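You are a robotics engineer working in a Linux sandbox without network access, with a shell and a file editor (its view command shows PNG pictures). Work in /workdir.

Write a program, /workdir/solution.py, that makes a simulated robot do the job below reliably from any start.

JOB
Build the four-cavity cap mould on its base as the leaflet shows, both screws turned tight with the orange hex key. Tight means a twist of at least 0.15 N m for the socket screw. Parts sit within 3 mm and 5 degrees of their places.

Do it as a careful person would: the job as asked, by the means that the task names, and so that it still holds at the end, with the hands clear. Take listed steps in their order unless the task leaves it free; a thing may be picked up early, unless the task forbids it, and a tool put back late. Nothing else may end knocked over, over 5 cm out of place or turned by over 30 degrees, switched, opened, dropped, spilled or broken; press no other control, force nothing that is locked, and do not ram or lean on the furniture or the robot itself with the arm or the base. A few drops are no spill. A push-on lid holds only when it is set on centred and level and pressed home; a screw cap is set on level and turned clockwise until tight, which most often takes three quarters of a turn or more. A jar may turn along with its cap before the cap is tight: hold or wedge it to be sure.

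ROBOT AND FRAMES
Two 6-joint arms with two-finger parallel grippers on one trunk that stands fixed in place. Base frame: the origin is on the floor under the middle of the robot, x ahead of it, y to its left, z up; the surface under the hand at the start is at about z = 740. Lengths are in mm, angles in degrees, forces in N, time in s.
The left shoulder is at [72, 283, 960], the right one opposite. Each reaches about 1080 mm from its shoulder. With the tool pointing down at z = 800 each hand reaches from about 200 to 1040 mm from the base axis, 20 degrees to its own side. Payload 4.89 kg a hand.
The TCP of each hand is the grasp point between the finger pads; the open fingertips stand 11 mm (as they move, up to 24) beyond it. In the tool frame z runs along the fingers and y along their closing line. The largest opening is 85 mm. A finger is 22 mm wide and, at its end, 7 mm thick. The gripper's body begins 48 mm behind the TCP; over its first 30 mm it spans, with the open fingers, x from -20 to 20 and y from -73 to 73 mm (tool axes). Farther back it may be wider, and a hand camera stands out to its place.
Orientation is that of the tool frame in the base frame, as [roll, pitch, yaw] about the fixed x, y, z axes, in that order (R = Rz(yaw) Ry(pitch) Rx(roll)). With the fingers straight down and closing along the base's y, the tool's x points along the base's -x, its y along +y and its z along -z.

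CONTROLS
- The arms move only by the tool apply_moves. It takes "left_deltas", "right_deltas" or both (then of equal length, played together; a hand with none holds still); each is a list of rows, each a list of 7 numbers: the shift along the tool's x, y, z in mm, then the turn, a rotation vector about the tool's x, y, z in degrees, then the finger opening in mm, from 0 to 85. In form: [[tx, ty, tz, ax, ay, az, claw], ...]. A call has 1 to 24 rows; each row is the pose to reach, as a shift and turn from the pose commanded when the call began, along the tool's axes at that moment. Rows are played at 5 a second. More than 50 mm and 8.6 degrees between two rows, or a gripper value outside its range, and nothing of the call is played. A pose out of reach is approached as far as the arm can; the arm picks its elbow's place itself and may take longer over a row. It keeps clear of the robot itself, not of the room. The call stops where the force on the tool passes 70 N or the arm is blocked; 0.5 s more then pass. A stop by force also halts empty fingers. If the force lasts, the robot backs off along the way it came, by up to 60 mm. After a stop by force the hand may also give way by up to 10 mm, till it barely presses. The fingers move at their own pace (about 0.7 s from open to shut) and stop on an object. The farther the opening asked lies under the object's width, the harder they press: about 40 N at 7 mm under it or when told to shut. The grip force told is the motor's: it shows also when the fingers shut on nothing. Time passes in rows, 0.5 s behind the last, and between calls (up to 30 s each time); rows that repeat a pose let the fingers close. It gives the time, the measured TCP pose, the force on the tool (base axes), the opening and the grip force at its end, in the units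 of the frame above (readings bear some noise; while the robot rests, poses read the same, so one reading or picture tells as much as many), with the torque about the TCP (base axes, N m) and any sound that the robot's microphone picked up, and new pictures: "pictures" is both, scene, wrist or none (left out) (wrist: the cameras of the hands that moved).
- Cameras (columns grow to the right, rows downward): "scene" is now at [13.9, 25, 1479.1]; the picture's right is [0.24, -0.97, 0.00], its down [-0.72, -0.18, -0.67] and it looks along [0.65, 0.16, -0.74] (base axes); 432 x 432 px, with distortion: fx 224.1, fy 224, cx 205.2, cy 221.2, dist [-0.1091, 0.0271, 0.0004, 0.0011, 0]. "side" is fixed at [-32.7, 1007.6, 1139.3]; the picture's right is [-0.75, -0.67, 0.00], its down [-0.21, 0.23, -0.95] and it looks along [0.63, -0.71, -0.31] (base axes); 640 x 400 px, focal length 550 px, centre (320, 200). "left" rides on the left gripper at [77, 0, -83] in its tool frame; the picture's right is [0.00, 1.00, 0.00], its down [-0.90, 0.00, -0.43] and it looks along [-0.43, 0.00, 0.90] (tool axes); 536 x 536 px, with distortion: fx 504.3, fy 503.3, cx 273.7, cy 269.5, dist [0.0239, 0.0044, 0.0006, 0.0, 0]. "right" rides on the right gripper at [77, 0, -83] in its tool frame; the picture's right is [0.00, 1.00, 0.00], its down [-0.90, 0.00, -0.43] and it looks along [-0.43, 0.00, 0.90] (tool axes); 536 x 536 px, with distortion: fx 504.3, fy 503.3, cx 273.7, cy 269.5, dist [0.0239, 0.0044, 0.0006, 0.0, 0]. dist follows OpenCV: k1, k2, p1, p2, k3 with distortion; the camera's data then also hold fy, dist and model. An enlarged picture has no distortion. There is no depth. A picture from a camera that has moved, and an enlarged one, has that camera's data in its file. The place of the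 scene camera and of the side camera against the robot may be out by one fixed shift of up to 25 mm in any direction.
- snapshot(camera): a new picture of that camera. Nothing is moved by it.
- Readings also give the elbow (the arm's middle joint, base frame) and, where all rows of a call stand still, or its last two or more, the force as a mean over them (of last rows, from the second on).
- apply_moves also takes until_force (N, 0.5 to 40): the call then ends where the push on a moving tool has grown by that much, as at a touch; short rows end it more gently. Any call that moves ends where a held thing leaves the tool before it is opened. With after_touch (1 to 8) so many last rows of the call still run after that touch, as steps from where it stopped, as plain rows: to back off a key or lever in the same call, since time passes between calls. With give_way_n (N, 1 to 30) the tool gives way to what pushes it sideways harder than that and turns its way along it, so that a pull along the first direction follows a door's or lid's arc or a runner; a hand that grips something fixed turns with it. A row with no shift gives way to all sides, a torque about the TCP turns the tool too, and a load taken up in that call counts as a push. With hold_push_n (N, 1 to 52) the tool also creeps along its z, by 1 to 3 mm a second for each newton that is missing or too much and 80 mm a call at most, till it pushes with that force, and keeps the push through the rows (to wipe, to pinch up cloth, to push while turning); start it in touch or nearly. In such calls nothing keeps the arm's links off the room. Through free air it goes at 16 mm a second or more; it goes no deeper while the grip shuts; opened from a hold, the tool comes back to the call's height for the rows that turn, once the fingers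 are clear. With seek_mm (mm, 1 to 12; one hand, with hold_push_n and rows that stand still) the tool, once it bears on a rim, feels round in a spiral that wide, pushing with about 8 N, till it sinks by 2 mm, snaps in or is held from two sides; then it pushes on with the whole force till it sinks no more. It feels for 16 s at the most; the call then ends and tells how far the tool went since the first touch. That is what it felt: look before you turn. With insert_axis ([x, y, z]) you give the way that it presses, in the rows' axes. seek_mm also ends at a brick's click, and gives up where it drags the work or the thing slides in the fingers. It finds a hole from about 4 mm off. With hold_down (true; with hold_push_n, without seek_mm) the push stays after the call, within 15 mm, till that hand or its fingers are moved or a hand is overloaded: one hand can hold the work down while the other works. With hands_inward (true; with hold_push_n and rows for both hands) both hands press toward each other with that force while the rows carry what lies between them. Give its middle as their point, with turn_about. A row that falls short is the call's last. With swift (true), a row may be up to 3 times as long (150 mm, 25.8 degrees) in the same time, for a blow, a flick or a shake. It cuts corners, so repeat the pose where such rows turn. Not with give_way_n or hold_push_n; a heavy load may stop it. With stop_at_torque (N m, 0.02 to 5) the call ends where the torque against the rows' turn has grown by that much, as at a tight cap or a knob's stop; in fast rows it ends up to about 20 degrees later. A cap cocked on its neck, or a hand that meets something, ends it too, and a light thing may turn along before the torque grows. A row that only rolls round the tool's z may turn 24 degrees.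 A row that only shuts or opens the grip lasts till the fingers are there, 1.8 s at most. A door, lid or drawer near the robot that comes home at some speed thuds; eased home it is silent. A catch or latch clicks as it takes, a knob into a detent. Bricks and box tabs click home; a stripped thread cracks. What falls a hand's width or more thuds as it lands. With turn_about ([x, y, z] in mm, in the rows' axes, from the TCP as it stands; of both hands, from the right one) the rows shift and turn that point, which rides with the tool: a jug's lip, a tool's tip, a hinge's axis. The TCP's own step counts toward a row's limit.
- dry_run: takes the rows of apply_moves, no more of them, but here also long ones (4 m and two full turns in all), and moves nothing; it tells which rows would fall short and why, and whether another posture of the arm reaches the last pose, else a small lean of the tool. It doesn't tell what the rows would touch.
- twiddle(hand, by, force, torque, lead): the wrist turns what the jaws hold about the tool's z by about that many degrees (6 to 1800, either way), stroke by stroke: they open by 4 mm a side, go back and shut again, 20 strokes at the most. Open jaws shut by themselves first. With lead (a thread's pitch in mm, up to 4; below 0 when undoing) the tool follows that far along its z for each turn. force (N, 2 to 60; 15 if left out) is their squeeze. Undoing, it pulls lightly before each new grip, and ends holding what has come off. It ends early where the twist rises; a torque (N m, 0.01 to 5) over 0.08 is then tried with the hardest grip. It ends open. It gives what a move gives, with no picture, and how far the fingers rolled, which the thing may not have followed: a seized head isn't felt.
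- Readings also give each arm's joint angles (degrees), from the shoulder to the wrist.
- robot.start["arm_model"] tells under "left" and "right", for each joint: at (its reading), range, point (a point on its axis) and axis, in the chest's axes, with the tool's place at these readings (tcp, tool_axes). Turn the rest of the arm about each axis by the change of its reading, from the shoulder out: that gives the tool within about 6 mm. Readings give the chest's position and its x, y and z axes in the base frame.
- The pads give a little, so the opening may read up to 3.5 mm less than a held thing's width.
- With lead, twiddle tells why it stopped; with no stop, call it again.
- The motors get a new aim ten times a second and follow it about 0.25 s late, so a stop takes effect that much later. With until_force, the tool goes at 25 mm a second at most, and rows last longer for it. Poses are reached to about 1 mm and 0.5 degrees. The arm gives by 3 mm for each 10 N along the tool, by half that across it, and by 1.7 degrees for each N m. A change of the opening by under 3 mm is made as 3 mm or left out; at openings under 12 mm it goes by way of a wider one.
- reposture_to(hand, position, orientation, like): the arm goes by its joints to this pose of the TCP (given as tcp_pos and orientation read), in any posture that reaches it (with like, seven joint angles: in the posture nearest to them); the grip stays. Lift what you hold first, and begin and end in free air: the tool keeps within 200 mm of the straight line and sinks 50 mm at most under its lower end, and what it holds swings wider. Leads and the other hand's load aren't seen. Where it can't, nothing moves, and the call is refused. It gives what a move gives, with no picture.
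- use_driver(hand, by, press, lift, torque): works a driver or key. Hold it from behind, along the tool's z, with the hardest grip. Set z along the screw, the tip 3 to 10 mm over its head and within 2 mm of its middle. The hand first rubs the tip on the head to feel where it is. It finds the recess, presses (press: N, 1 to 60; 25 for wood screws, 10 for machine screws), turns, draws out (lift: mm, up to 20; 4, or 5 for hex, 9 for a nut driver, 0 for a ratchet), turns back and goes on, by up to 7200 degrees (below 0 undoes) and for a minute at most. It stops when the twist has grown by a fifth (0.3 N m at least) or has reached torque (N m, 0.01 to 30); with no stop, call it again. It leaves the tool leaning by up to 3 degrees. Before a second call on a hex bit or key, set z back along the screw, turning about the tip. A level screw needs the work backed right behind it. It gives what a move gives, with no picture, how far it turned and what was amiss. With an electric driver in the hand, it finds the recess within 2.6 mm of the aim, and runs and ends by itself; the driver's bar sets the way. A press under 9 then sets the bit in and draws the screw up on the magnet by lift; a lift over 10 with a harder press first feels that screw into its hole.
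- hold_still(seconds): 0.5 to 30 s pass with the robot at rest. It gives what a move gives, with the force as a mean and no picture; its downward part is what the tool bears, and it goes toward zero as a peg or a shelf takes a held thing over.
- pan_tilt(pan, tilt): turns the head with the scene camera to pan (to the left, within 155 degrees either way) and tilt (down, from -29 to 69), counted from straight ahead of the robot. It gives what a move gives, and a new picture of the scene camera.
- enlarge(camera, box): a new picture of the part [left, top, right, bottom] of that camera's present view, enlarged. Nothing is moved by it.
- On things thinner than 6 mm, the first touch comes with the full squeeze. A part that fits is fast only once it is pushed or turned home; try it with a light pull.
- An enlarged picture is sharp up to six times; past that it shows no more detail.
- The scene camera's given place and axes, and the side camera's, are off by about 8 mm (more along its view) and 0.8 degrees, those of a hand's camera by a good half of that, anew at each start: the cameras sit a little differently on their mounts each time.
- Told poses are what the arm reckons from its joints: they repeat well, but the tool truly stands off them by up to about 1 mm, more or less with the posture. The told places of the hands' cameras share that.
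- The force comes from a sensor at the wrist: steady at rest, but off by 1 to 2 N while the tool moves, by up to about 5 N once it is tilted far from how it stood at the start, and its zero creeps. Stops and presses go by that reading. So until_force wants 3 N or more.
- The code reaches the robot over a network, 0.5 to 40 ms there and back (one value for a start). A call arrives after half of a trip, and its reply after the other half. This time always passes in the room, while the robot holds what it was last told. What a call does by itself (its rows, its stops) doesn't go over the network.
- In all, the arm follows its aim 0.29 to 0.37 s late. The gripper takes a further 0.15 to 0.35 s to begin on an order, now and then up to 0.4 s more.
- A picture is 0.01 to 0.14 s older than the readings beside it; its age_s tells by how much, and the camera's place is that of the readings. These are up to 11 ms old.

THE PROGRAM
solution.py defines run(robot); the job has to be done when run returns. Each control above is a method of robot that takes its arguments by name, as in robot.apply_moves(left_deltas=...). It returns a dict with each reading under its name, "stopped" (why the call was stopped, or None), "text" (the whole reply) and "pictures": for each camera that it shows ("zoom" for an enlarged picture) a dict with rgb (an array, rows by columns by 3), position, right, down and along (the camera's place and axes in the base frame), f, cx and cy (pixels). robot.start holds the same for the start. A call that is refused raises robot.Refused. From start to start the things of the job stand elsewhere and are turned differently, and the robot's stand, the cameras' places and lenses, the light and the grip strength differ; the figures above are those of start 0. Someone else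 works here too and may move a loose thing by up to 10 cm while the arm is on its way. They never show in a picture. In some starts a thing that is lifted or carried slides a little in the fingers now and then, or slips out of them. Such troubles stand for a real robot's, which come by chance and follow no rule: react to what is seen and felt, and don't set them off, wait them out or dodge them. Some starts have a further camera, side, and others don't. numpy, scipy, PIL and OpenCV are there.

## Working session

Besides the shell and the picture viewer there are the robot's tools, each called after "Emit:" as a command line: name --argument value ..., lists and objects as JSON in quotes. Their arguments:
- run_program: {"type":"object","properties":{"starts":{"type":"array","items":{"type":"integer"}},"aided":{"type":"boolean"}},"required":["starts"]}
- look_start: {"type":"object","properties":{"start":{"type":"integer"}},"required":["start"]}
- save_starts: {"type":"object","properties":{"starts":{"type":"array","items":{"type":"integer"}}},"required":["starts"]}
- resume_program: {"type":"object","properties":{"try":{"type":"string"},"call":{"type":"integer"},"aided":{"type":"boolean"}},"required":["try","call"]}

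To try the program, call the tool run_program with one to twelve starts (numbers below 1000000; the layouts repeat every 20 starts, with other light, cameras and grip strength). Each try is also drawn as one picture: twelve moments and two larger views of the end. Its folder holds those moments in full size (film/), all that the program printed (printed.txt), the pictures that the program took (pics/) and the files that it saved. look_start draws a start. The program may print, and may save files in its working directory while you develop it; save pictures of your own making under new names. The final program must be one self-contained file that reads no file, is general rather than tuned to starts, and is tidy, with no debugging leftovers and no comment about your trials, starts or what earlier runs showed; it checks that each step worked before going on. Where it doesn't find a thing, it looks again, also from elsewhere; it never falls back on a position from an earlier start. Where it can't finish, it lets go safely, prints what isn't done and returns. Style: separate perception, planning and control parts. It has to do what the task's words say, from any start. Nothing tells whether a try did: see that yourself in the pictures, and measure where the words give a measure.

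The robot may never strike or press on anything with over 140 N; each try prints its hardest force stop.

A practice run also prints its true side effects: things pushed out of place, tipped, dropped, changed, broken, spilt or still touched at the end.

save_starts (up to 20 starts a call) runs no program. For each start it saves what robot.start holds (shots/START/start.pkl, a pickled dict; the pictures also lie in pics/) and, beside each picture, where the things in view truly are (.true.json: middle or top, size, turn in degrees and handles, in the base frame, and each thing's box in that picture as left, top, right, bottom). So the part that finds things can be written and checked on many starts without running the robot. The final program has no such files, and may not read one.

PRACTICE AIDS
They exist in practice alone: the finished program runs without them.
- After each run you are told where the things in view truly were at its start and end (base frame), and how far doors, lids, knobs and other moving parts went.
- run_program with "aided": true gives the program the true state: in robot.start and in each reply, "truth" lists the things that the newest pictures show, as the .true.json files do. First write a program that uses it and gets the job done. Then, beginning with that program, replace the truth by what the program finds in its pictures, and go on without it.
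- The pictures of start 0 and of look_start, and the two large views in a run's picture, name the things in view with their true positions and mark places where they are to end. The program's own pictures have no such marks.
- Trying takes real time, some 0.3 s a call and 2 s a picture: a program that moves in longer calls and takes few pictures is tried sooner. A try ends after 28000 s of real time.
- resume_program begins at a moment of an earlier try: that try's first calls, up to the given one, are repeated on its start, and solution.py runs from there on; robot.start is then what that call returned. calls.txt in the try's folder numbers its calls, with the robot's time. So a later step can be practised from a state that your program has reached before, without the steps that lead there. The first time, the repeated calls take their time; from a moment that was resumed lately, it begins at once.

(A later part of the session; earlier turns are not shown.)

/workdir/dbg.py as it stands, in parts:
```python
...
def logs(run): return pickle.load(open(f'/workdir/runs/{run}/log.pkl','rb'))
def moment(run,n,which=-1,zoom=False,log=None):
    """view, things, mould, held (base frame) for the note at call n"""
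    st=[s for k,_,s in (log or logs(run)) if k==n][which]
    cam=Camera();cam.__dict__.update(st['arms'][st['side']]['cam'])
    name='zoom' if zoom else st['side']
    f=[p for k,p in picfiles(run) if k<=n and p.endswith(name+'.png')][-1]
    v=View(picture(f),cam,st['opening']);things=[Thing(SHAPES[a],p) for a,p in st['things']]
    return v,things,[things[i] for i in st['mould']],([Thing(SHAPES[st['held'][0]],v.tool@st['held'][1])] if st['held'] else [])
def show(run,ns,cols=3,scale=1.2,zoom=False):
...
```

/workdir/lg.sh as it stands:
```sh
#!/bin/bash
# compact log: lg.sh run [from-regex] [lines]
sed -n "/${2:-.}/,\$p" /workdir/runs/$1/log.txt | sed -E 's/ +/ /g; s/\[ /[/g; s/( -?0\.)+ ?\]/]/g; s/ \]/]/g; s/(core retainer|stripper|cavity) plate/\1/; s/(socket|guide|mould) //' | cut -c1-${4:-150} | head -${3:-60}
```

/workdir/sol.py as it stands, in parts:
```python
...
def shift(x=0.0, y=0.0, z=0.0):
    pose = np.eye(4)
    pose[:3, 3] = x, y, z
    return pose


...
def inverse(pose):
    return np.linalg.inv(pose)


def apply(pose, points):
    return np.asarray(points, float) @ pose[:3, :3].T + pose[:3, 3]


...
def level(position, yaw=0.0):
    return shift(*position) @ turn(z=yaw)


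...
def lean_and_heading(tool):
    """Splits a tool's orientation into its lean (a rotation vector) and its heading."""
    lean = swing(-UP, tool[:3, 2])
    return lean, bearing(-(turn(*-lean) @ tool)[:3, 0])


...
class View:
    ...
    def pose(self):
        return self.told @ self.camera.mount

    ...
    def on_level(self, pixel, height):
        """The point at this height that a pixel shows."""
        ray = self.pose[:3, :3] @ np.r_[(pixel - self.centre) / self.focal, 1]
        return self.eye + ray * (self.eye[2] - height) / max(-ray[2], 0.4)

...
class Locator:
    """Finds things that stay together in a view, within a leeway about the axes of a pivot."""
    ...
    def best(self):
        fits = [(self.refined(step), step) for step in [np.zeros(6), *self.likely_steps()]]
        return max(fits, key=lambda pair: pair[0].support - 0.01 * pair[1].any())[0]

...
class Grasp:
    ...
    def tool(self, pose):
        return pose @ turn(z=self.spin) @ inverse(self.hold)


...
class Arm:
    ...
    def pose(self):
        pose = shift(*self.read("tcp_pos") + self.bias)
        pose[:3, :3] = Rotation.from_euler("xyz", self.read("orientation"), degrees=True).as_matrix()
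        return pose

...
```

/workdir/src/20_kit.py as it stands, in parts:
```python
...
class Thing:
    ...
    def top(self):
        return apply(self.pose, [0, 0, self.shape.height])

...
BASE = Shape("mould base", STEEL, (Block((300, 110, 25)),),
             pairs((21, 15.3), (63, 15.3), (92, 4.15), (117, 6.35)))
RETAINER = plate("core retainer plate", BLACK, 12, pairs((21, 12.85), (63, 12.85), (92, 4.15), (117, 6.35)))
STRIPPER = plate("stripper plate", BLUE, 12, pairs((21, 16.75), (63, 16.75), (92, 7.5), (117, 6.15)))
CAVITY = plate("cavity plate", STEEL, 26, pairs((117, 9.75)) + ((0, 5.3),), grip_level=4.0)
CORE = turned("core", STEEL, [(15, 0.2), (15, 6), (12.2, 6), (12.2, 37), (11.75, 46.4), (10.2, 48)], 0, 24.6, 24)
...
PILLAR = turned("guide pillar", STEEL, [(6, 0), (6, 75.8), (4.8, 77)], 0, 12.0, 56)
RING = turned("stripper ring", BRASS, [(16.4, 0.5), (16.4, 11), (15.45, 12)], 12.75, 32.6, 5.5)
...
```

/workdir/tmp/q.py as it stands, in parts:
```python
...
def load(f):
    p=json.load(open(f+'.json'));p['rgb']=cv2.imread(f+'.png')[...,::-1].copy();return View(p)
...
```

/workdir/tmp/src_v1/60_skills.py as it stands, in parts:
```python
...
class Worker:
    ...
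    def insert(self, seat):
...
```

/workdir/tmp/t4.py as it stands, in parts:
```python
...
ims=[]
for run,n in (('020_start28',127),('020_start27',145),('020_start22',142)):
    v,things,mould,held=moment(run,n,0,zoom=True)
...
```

View /workdir/runs/026_start28/film.png

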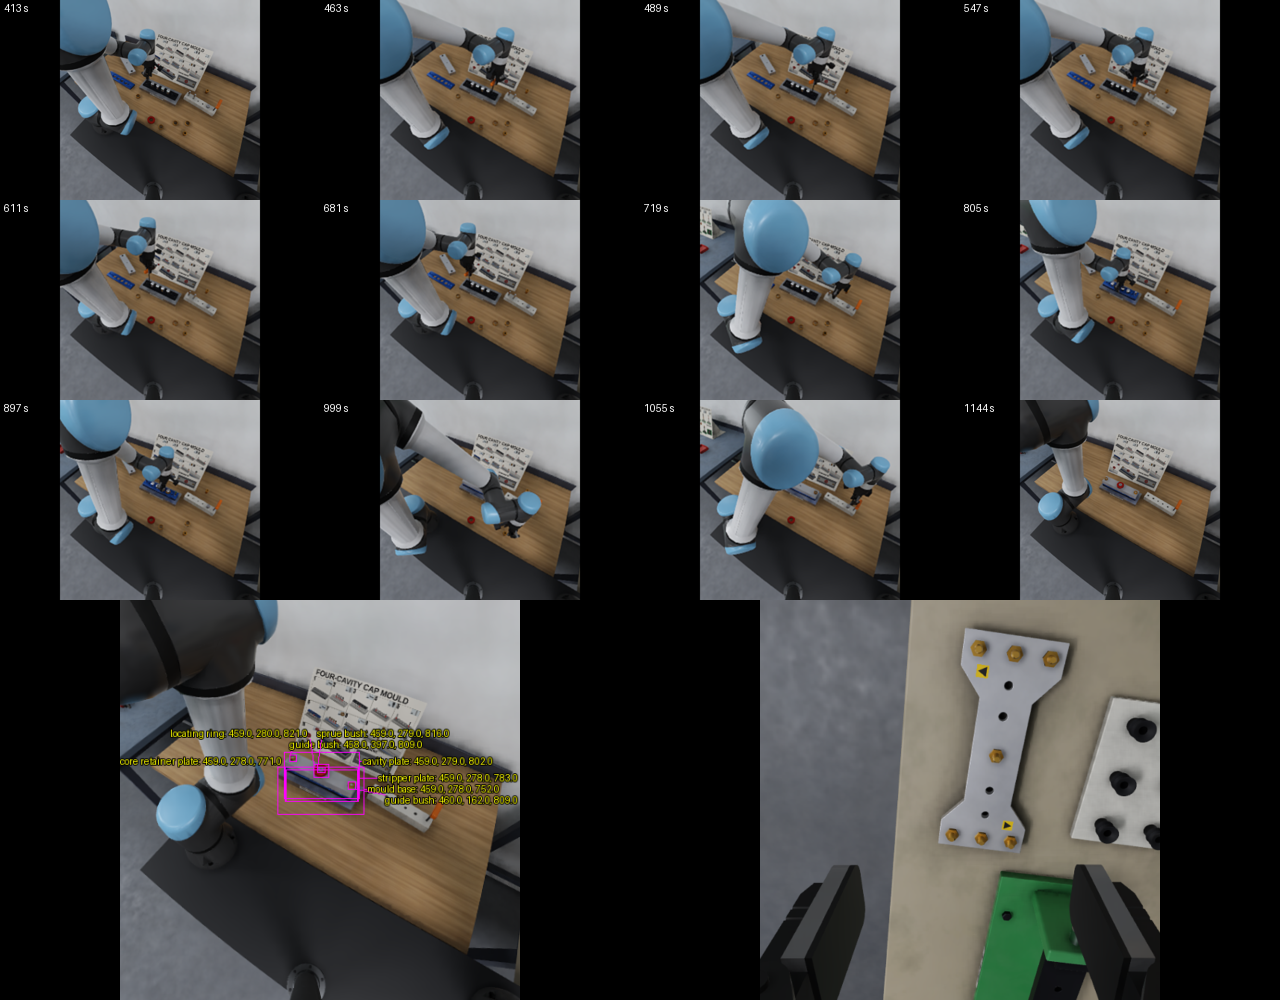

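```bash
cd /workdir && cp -r src tmp/src_v2
grep -n 'trim \(stripper plate\|core ret\|cavity\)' runs/026_start28/log.txt | cut -c1-110; sed -n '358,361p;366,369p' runs/026_start28/calls.txt
```

```text
7:   207 trim core retainer plate 0.70/385 [-0.28  0.1   0.02  0.01  0.    0.14]
29:   253 trim core retainer plate 0.63/253 [ 0.3   0.33 -0.01  0.    0.   -0.02]
66:   324 trim core retainer plate 0.89/103 [ 0.61 -0.31  0.    0.    0.    0.1 ]
76:   340 trim core retainer plate 0.81/86 [ 0.74  0.02  0.    0.    0.   -0.02]
84:   355 trim core retainer plate 0.69/105 [ 0.08 -0.26  0.    0.    0.    0.14]
92:   363 trim core retainer plate 0.65/98 [-0.2  -0.08  0.    0.    0.    0.07]
96:   371 trim stripper plate 0.80/291 [ 0.76  0.81 -0.02  0.01  0.01  0.39]
102:   381 trim stripper plate 0.82/166 [ 0.27  0.32  0.    0.    0.   -0.17]
110:   397 trim stripper plate 0.78/220 [-0.05 -0.03  0.    0.    0.    0.  ]
120:   415 trim stripper plate 0.81/234 [ 0.18 -0.12  0.    0.    0.   -0.1 ]
128:   431 trim stripper plate 0.87/131 [ 0.03  0.26  0.    0.    0.   -0.15]
136:   446 trim stripper plate 0.86/78 [ 0.11 -0.15  0.    0.    0.    0.03]
140:   454 trim cavity plate 0.88/178 [-1.55  0.43  0.    0.    0.    0.39]
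146:   464 trim cavity plate 0.87/91 [ 0.02  0.35  0.    0.    0.   -0.07]
154:   480 trim cavity plate 0.83/150 [-0.06  0.37  0.    0.    0.    0.09]
164:   496 trim cavity plate 0.77/87 [-0.08  0.04  0.    0.    0.    0.07]
178:   525 trim cavity plate 0.85/76 [ 0.41  0.03  0.    0.    0.   -0.02]
358 785.0 s apply_moves
359 785.0 s snapshot
360 805.0 s apply_moves
361 806.4 s apply_moves
366 814.3 s apply_moves
367 814.3 s snapshot
368 835.1 s apply_moves
369 837.3 s apply_moves
```

```bash
cd /workdir && cat > tmp/t8.py <<'E'
import sys; sys.path.insert(0,'/workdir')
from dbg import *
st0=pickle.load(open('/workdir/runs/020_start28/states.pkl','rb'))[1];B=st0['things'][st0['mould'][0]][1]
for run,ns in (('020_start28',(66,82,104,113,127)),('026_start28',(207,253,324,340,355,381,397,431,446,464,480,496,525))):
  L=logs(run)
  for n in ns:
    n=min({k for k,w,_ in L},key=lambda k:abs(k-n))
    v,th,mould,held=moment(run,n,log=L)
    for t in mould[1:]+mould[:1]:
        p=apply(inverse(B),t.pose[:3,3]);x=min((0,21,63,92,117,-21,-63,-92,-117),key=lambda x:abs(x-p[0]));t.pose=B@shift(x,0,p[2])
    out=[]
    for sh in (BASE,CORE,RETAINER,PILLAR,STRIPPER,RING,CAVITY):
        g=[t for t in mould if t.shape is sh]
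        if g:
            p=v.on_level(v.centre,g[0].top[2])
            f=Locator(v,g,level(p),[3,3,0,0,0,0],[t for t in th if t not in g]+held).best()
            if f.count>20: out.append('%s %.2f/%d %s'%(sh.name[:4]+sh.name[-2:],f.support,f.count,((apply(f.move,p)-p)[:2]@v.tool[:2,:2]).round(1)))
    print(n,round(lean_and_heading(v.tool)[1]),' '.join(out).replace('  ',' '))
E
python3 tmp/t8.py; python3 -c "
from dbg import *
show('026_start28',[324,355,446],3,1.0)"
```

```text
66 -89 moulse 0.80/190 [-0.  0.1] corere 0.56/33 [0.5 0. ]
82 -89 moulse 0.83/213 [-0. 0.] corere 0.52/58 [0.1 0.5]
104 91 moulse 0.83/199 [-0.3 -0.3] corere 0.58/390 [-0.7 -0.4]
112 91 moulse 0.75/93 [-0.3 0. ] corere 0.57/431 [-0.9 0. ]
127 -89 moulse 0.96/77 [-0.3 -0.1] corere 0.84/142 [-0.1 -0.1] corete 0.79/132 [0.4 0.6]
207 136 moulse 0.91/236 [ 0.3 -0.3] corere 0.71/405 [-0.4 -0.9] corete 0.73/332 [-0.2 -1.4]
253 162 moulse 0.85/160 [-0.2 -0.6] corere 0.79/292 [-0.1 -0.6] corete 0.63/252 [ 0.6 -0.7]
324 -89 moulse 0.97/81 [-0.1 -0.1] corere 0.86/90 [0.4 0.2] corete 0.90/99 [0.6 0.5]
340 90 moulse 0.96/79 [-0.4 0.1] corere 0.80/75 [-0.6 0.3] corete 0.81/92 [-0. -0.4]
355 91 moulse 0.70/35 [ 2.9 -0.1] corere 0.73/306 [-1. -0.1] corete 0.74/94 [-1.1 -1.3]
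381 -90 moulse 0.97/71 [-0. -0.] corere 0.86/188 [-0.4 0.1] strite 0.80/165 [-0.5 0.2]
397 90 moulse 0.95/76 [-0.2 -0.2] corere 0.81/230 [-0.6 -0.5] strite 0.75/218 [ 0.1 -0.5] string 0.91/132 [ 0.2 -0.5]
431 91 moulse 0.96/71 [ 0. -0.] corere 0.85/166 [-0.5 -0.5] strite 0.87/131 [-0.3 -0.2] string 0.83/132 [-0.2 -0.5]
446 91 moulse 0.51/29 [-0. -0.6] corere 0.72/213 [-0.5 -0.5] strite 0.86/58 [-0.4 -0.9] string 0.79/319 [-0.4 -0.5]
464 -90 moulse 0.94/63 [-0.2 0.3] guidar 0.66/53 [-0.2 0.3] cavite 0.84/92 [ 1.1 -0.3]
480 -90 moulse 0.88/139 [ 0.1 -0.2] corete 0.63/28 [-1.5 -1. ] guidar 0.64/53 [0. 0.1] strite 0.72/49 [1.1 0.9] cavite 0.72/151 [1.4 1.2]
496 -89 moulse 0.97/81 [0. 0.3] cavite 0.73/88 [1.2 0.8]
525 90 moulse 0.93/83 [-0.1 -0.9] cavite 0.56/77 [-1.3 -1.1]
```

View /workdir/tmp/a.png

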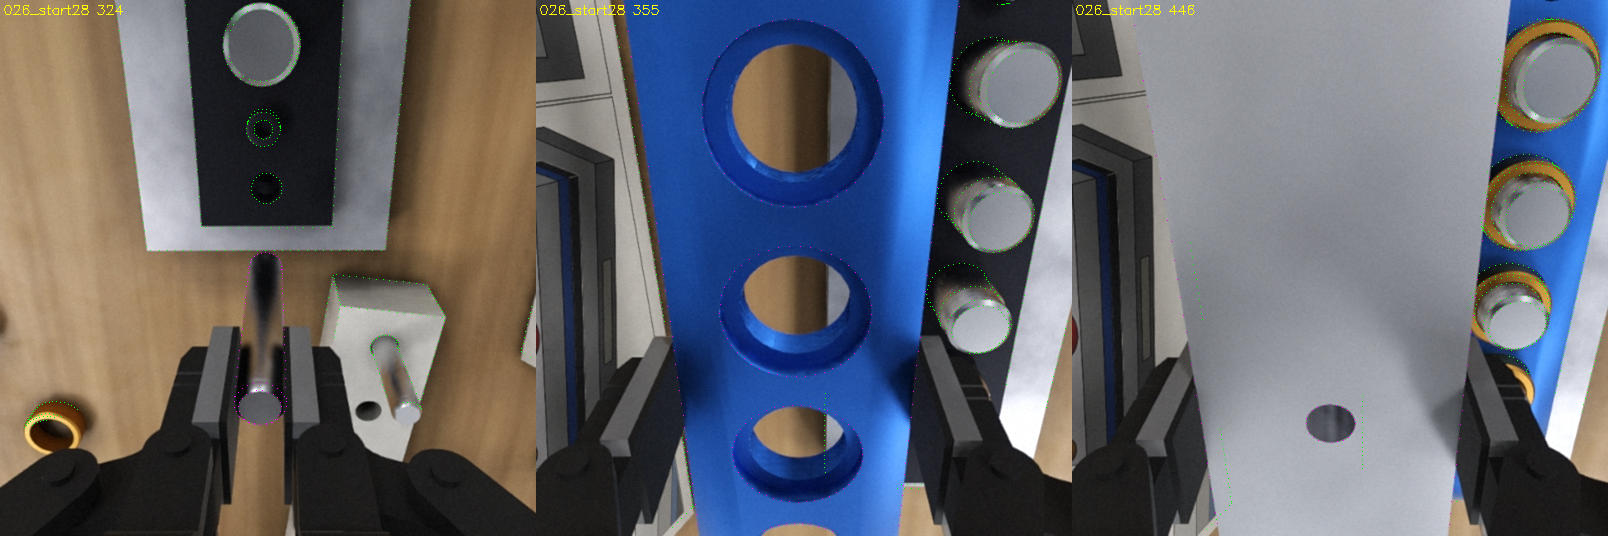

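```bash
cd /workdir && wc -l src/*.py && cat src/10_geometry.py src/20_kit.py src/25_hand.py
```

```text
  105 src/10_geometry.py
  259 src/20_kit.py
   22 src/25_hand.py
  487 src/30_perception.py
  327 src/40_planning.py
   90 src/50_control.py
  409 src/60_skills.py
   45 src/70_job.py
 1744 total
"""Builds the four-cavity cap mould on its base, in the order of the leaflet.

Parts of this file: geometry, the kit, perception, planning, control, skills, the job.
Lengths are in mm and angles in degrees; a pose is a 4 x 4 matrix in the base frame.
"""
from contextlib import suppress
from dataclasses import dataclass
from functools import cached_property, lru_cache, partial
from itertools import permutations, product

import cv2
import numpy as np
from scipy.optimize import least_squares
from scipy.spatial.transform import Rotation

# ======================================================================================
# Geometry
# ======================================================================================

UP = np.array([0.0, 0.0, 1.0])


def shift(x=0.0, y=0.0, z=0.0):
    pose = np.eye(4)
    pose[:3, 3] = x, y, z
    return pose


def turn(x=0.0, y=0.0, z=0.0):
    """The pose turned by a rotation vector."""
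    pose = np.eye(4)
    pose[:3, :3] = cv2.Rodrigues(np.radians([x, y, z]))[0]
    return pose


def motion(step):
    """The pose for six numbers: a shift and a rotation vector."""
    return shift(*step[:3]) @ turn(*step[3:])


def turn_of(pose):
    return Rotation.from_matrix(pose[:3, :3]).as_rotvec(degrees=True)


def step_of(pose):
    return np.r_[pose[:3, 3], turn_of(pose)]


def inverse(pose):
    return np.linalg.inv(pose)


def apply(pose, points):
    return np.asarray(points, float) @ pose[:3, :3].T + pose[:3, 3]


def length(vectors):
    return np.linalg.norm(vectors, axis=-1)


def unit(vectors):
    return vectors / np.maximum(length(vectors), 1e-9)[..., None]


def wrap(angle):
    return (angle + 180.0) % 360.0 - 180.0


def bearing(vector):
    return np.degrees(np.arctan2(vector[1], vector[0]))


def angle_between(a, b):
    return np.degrees(np.arctan2(length(np.cross(a, b)), a @ b))


def swing(a, b):
    """The shortest rotation vector that takes direction a to direction b."""
    return unit(np.cross(a, b)) * angle_between(a, b)


def level(position, yaw=0.0):
    return shift(*position) @ turn(z=yaw)


def raised(pose, height):
    return shift(z=height) @ pose


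def tool_down(position, heading, tilt=0.0):
    """Fingers down, camera looking toward heading; a tilt of 25 makes it look straight down."""
    return level(position, heading) @ turn(y=180.0 + tilt)


def lean_and_heading(tool):
    """Splits a tool's orientation into its lean (a rotation vector) and its heading."""
    lean = swing(-UP, tool[:3, 2])
    return lean, bearing(-(turn(*-lean) @ tool)[:3, 0])


def apart(a, b):
    """The level distance between two poses."""
    return length(a[:2, 3] - b[:2, 3])


# ======================================================================================
# The kit: what its parts look like and where each belongs
# ======================================================================================

WOOD, STEEL, BRASS, BLUE, RED, BLACK = range(6)


def circle(radius, height, x=0.0):
    """An edge, like all edges an array of points, each with its direction: n x 2 x 3."""
    angles = np.linspace(0, 2 * np.pi, int(14 + 2 * radius), endpoint=False)
    spokes = np.c_[np.cos(angles), np.sin(angles), 0 * angles]
    return np.stack([[x, 0, height] + radius * spokes, np.cross(UP, spokes)], axis=1)


def line(start, end):
    start, end = np.array(start, float), np.array(end, float)
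    count = int(max(8, 2 + length(end - start) / 4))
    points = start + np.outer((np.arange(count) + 0.5) / count, end - start)
    return np.stack([points, np.tile(unit(end - start), (count, 1))], axis=1)


def flanks(start, end, radius, eye):
    """The two outlines of a rod, as the eye sees them."""
    axis = line(start, end)
    point, direction = axis[0]
    toward = eye - point - (eye - point) @ direction * direction
    near = min(1.0, radius / max(length(toward), 1e-9))
    aside = np.sqrt(1 - near**2) * np.cross(direction, unit(toward))
    return [axis + [radius * (near * unit(toward) + side * aside), np.zeros(3)] for side in (-1, 1)]


class Turned:
    """A round solid, given by the corners (radius, height) of its profile from the foot up."""

    def __init__(self, *profile):
        self.profile = np.array(profile, float)
        radius = self.profile[:, 0].max()
        self.bounds = np.array([[-radius, -radius, profile[0][1]], [radius, radius, profile[-1][1]]])

    def distance(self, points):
        radii, heights = self.profile.T
        flat = np.stack([length(points[..., :2]), points[..., 2]], axis=-1)
        corners = np.vstack([[0, heights[0]], self.profile, [0, heights[-1]]])
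        sides, offsets = np.diff(corners, axis=0), flat[..., None, :] - corners[:-1]
        along = np.clip((offsets * sides).sum(-1) / (sides**2).sum(-1), 0, 1)
        gap = length(offsets - along[..., None] * sides).min(-1)
        inside = flat[..., 0] < np.interp(flat[..., 1], heights, radii, left=-1, right=-1)
        return np.where(inside, -gap, gap)

    def edges(self, eye):
        edges = [circle(radius, height) for radius, height in self.profile]
        for (radius, low), (next_radius, high) in zip(self.profile, self.profile[1:]):
            if radius == next_radius:
                edges += flanks([0, 0, low], [0, 0, high], radius, eye)
        return edges


class HexRod:
    """A six-sided upright rod, one corner toward x."""

    def __init__(self, width, low, high):
        self.width, self.rise = width, (high - low) * UP
        self.corners = np.array([apply(turn(z=angle), [width / np.sqrt(3), 0, low]) for angle in range(0, 360, 60)])
        self.bounds = np.array([self.corners.min(0), self.corners.max(0) + self.rise])

    def distance(self, points):
        aside = (points @ unit(np.cross(UP, self.corners)).T).max(-1) - self.width / 2
        return np.max([aside, self.bounds[0, 2] - points[..., 2], points[..., 2] - self.bounds[1, 2]], axis=0)

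    def edges(self, eye):
        order = (self.corners @ np.cross(UP, eye)).argsort()
        return ([line(corner, corner + self.rise) for corner in self.corners[order[[0, -1]]]]
                + [line(*pair) for pair in zip(self.corners, np.roll(self.corners, 1, axis=0))])


class Block:
    """A box about the origin of its frame, its edges sharp or rounded."""

    def __init__(self, size, frame=None, rounding=0.0):
        self.frame = shift(z=size[2] / 2) if frame is None else frame
        self.half, self.rounding = np.array(size) / 2 - rounding, rounding
        corners = apply(self.frame, np.array(list(product((-0.5, 0.5), repeat=3))) * size)
        self.bounds = np.array([corners.min(0), corners.max(0)])

    def distance(self, points):
        beyond = np.abs(apply(inverse(self.frame), points)) - self.half
        return length(np.maximum(beyond, 0)) + np.minimum(beyond.max(-1), 0) - self.rounding

    def edges(self, eye):
        edges = []
        for axis, a, b in product(range(3), (-1, 1), (-1, 1)):
            ends = apply(self.frame, np.roll([[-1, a, b], [1, a, b]], axis, axis=1) * self.half)
            edges += flanks(*ends, self.rounding, eye) if self.rounding else [line(*ends)]
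        return edges


@dataclass(eq=False)
class Shape:
    """A kind of thing. Its origin is the middle of its foot and its length lies along x."""

    name: str
    colour: int
    solids: tuple
    holes: tuple = ()  # (x, radius) of each opening in the top face
    grip_width: float = 0.0
    grip_level: float = 0.0  # of the fingertips, above the foot

    def __post_init__(self):
        corners = np.vstack([solid.bounds for solid in self.solids])
        self.bounds = np.array([corners.min(0), corners.max(0)])
        self.radius, self.height = self.bounds[1, 1], self.bounds[1, 2]
        self.round = all(isinstance(solid, Turned) for solid in self.solids)
        self.waist = (self.grip_level + self.height) / 2 * UP  # the middle of what the fingers hold

    def distance(self, points):
        return np.min([solid.distance(points) for solid in self.solids], axis=0)

    def edges(self, eye):
        rims = [circle(radius, self.height, x) for x, radius in self.holes]
        return np.vstack(rims + [edge for solid in self.solids for edge in solid.edges(eye)])

    def beyond_outline(self, flat):
        """How far points (x, y) lie outside the shape, seen from above."""
        if self.round:
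            return length(flat) - self.radius
        return (np.abs(flat) - self.bounds[1, :2]).max(-1)

    def on_top_face(self, flat):
        inside = self.beyond_outline(flat) < -1.0
        for x, radius in self.holes:
            inside &= length(flat - [x, 0]) > radius
        return inside

    @cached_property
    def toppled(self):
        """The poses of a tall round part on its side and on its head, its middle over the origin."""
        if not self.round or self.height < self.radius:
            return []
        outline, poses = self.edges(1000 * UP)[:, 0], []
        for tilts in (np.arange(75, 105, 0.25), [180]):
            trials = [turn(y=tilt) @ shift(z=-self.height / 2) for tilt in tilts]
            rest = max(trials, key=lambda trial: apply(trial, outline)[:, 2].min())
            poses.append(raised(rest, -apply(rest, outline)[:, 2].min()))
        return poses


@dataclass(eq=False)
class Thing:
    shape: Shape
    pose: np.ndarray

    @property
    def top(self):
        return apply(self.pose, [0, 0, self.shape.height])

    @property
    def middle(self):
        return apply(self.pose, self.shape.bounds.mean(0))

    @property
    def tilt(self):
        return angle_between(self.pose[:3, 2], UP)

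    @property
    def upright(self):
        return self.tilt < 30

    def lifted(self, height):
        return self.pose @ shift(z=height) if self.upright else raised(self.pose, height)

    def distance(self, points, horizon):
        """The distance of points from the thing, worked out no farther than the horizon."""
        local = apply(inverse(self.pose), points)
        low, high = self.shape.bounds
        near = ((local > low - horizon) & (local < high + horizon)).all(-1)
        gaps = np.full(near.shape, float(horizon))
        if near.any():
            gaps[near] = np.minimum(horizon, self.shape.distance(local[near]))
        return gaps


def moved(things, move):
    return [Thing(thing.shape, move @ thing.pose) for thing in things]


def move_things(things, move):
    for thing in things:
        thing.pose = move @ thing.pose


def members(groups):
    return [thing for group in groups for thing in group]


def pairs(*holes):
    return tuple((side * x, radius) for x, radius in holes for side in (-1, 1))


def plate(name, colour, height, holes, grip_level=2.0):
    return Shape(name, colour, (Block((268, 56, height)),), holes, 56.0, grip_level)


def turned(name, colour, profile, bore, grip_width, grip_level):
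    return Shape(name, colour, (Turned(*profile),), ((0, bore),) if bore else (), grip_width, grip_level)


BASE = Shape("mould base", STEEL, (Block((300, 110, 25)),),
             pairs((21, 15.3), (63, 15.3), (92, 4.15), (117, 6.35)))
RETAINER = plate("core retainer plate", BLACK, 12, pairs((21, 12.85), (63, 12.85), (92, 4.15), (117, 6.35)))
STRIPPER = plate("stripper plate", BLUE, 12, pairs((21, 16.75), (63, 16.75), (92, 7.5), (117, 6.15)))
CAVITY = plate("cavity plate", STEEL, 26, pairs((117, 9.75)) + ((0, 5.3),), grip_level=4.0)
CORE = turned("core", STEEL, [(15, 0.2), (15, 6), (12.2, 6), (12.2, 37), (11.75, 46.4), (10.2, 48)], 0, 24.6, 24)
SCREW = turned("socket screw", BLACK, [(3.8, 0.8), (3.8, 16), (6.35, 16), (6.35, 24)], 3.5, 13.0, 14.5)
PILLAR = turned("guide pillar", STEEL, [(6, 0), (6, 75.8), (4.8, 77)], 0, 12.0, 56)
RING = turned("stripper ring", BRASS, [(16.4, 0.5), (16.4, 11), (15.45, 12)], 12.75, 32.6, 5.5)
BUSH = turned("guide bush", BRASS, [(9.3, 0.3), (9.3, 22), (12.4, 22), (12.4, 31.2), (11.6, 32)], 6.35, 24.5, 23.5)
SPRUE = turned("sprue bush", STEEL, [(5, 0), (5, 12), (12, 12), (12, 24.8), (10.8, 26)], 2.0, 24.0, 14.5)
LOCATOR = turned("locating ring", RED, [(24.8, 0.6), (24.8, 11), (23.85, 12)], 12.3, 49.6, 2.0)
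KEY = Shape("hex key", BRASS, (HexRod(5.9, 0.7, 100), Block((72, 18, 20), shift(z=110), rounding=5)),
            grip_width=18.0, grip_level=92.5)
KEY_TIP = Shape("tip of the key", BLACK, (HexRod(5.9, 0.7, 10),))
HOLDER = Shape("holder", STEEL, (Block((230, 50, 34)),), ((-95, 6.8), (-55, 6.8), (-18, 4.7), (18, 4.7), (97, 4.16)))
LEAFLET = Shape("leaflet", STEEL, (Block((419, 300, 2), turn(x=57.7) @ shift(y=150, z=-1)),))
PRINTED_RINGS = np.array([[-160, 27, 43], [-36, 37, 59], [128, 24, 38]])  # red, in the leaflet's lowest row
PARKED_ARM = Shape("upper arm of the resting side", STEEL, (Turned((75, -55), (75, 500)),))

KEY_SLOT = level((97, 0, 5), 90)  # in the holder's frame
PLAY_IN_HOLDER = {PILLAR: [1, 1, 0, 4, 4, 0], KEY: [1, 1, 0, 4, 4, 8], SPRUE: [2, 2, 0, 0, 0, 0]}


def whole_kit():
    """All that stands on the table, in groups that stay together. The first of a group carries the rest."""
    holder = [Thing(HOLDER, np.eye(4)), Thing(PILLAR, shift(-95, 0, 5)), Thing(PILLAR, shift(-55, 0, 5)),
              Thing(SPRUE, shift(56, 0, 22)), Thing(KEY, KEY_SLOT)]
    singles = [LEAFLET, BASE, RETAINER, STRIPPER, CAVITY, LOCATOR] + 4 * [CORE, RING] + 2 * [BUSH, SCREW]
    return [holder] + [[Thing(shape, np.eye(4))] for shape in singles]


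@dataclass(frozen=True)
class Seat:
    """The place of one part in the mould."""

    shape: Shape
    x: float  # along the base, from its middle
    level: float  # of the part's foot, above the table
    lead: float  # how far above that level the part first meets the mould


CAVITY_XS, SCREW_XS, PILLAR_XS = (-63, -21, 21, 63), (-92, 92), (-117, 117)
BEFORE_TIGHTENING = ([Seat(CORE, x, 19, 6) for x in CAVITY_XS] + [Seat(RETAINER, 0, 25, 42)]
                     + [Seat(SCREW, x, 25, 12) for x in SCREW_XS])
AFTER_TIGHTENING = ([Seat(PILLAR, x, 5, 32) for x in PILLAR_XS] + [Seat(STRIPPER, 0, 37, 45)]
                    + [Seat(RING, x, 45, 22) for x in CAVITY_XS] + [Seat(CAVITY, 0, 49, 33)]
                    + [Seat(BUSH, x, 53, 29) for x in PILLAR_XS]
                    + [Seat(SPRUE, 0, 63, 12), Seat(LOCATOR, 0, 75, 14)])
SCREW_HEAD, SOCKET_DEPTH, SCREW_TRAVEL = 8.0, 5.3, 5.0
TIGHT_TORQUE = 0.15  # N m


# ======================================================================================
# The hand
# ======================================================================================

WIDE_OPEN = 85.0
CAMERA = shift(77, 0, -83) @ turn(y=-25.5) @ turn(z=90)  # as designed, in the tool frame


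def fingertips(opening):
    """How far the fingertips stand beyond the TCP."""
    return np.interp(opening, [25, 40, 56, 70, 85], [24.5, 22.6, 20, 17, 11])


def finger_sections(opening, side):
    """Cross-sections of one finger from its tip back, each as its corners in the tool frame."""
    tip, inner = fingertips(opening), opening / 2
    sections = [(tip, 11, inner + 7.5), (tip - 15, 11, inner + 12), (tip - 30, 11, inner + 18),
                (tip - 48, 18, inner + 33), (-50, 20, 72), (-78, 20, 72)]
    return np.array([[[x, side * y, z] for x in (-half, 0, half) for y in (inner, outer)]
                     for z, half, outer in sections])
```

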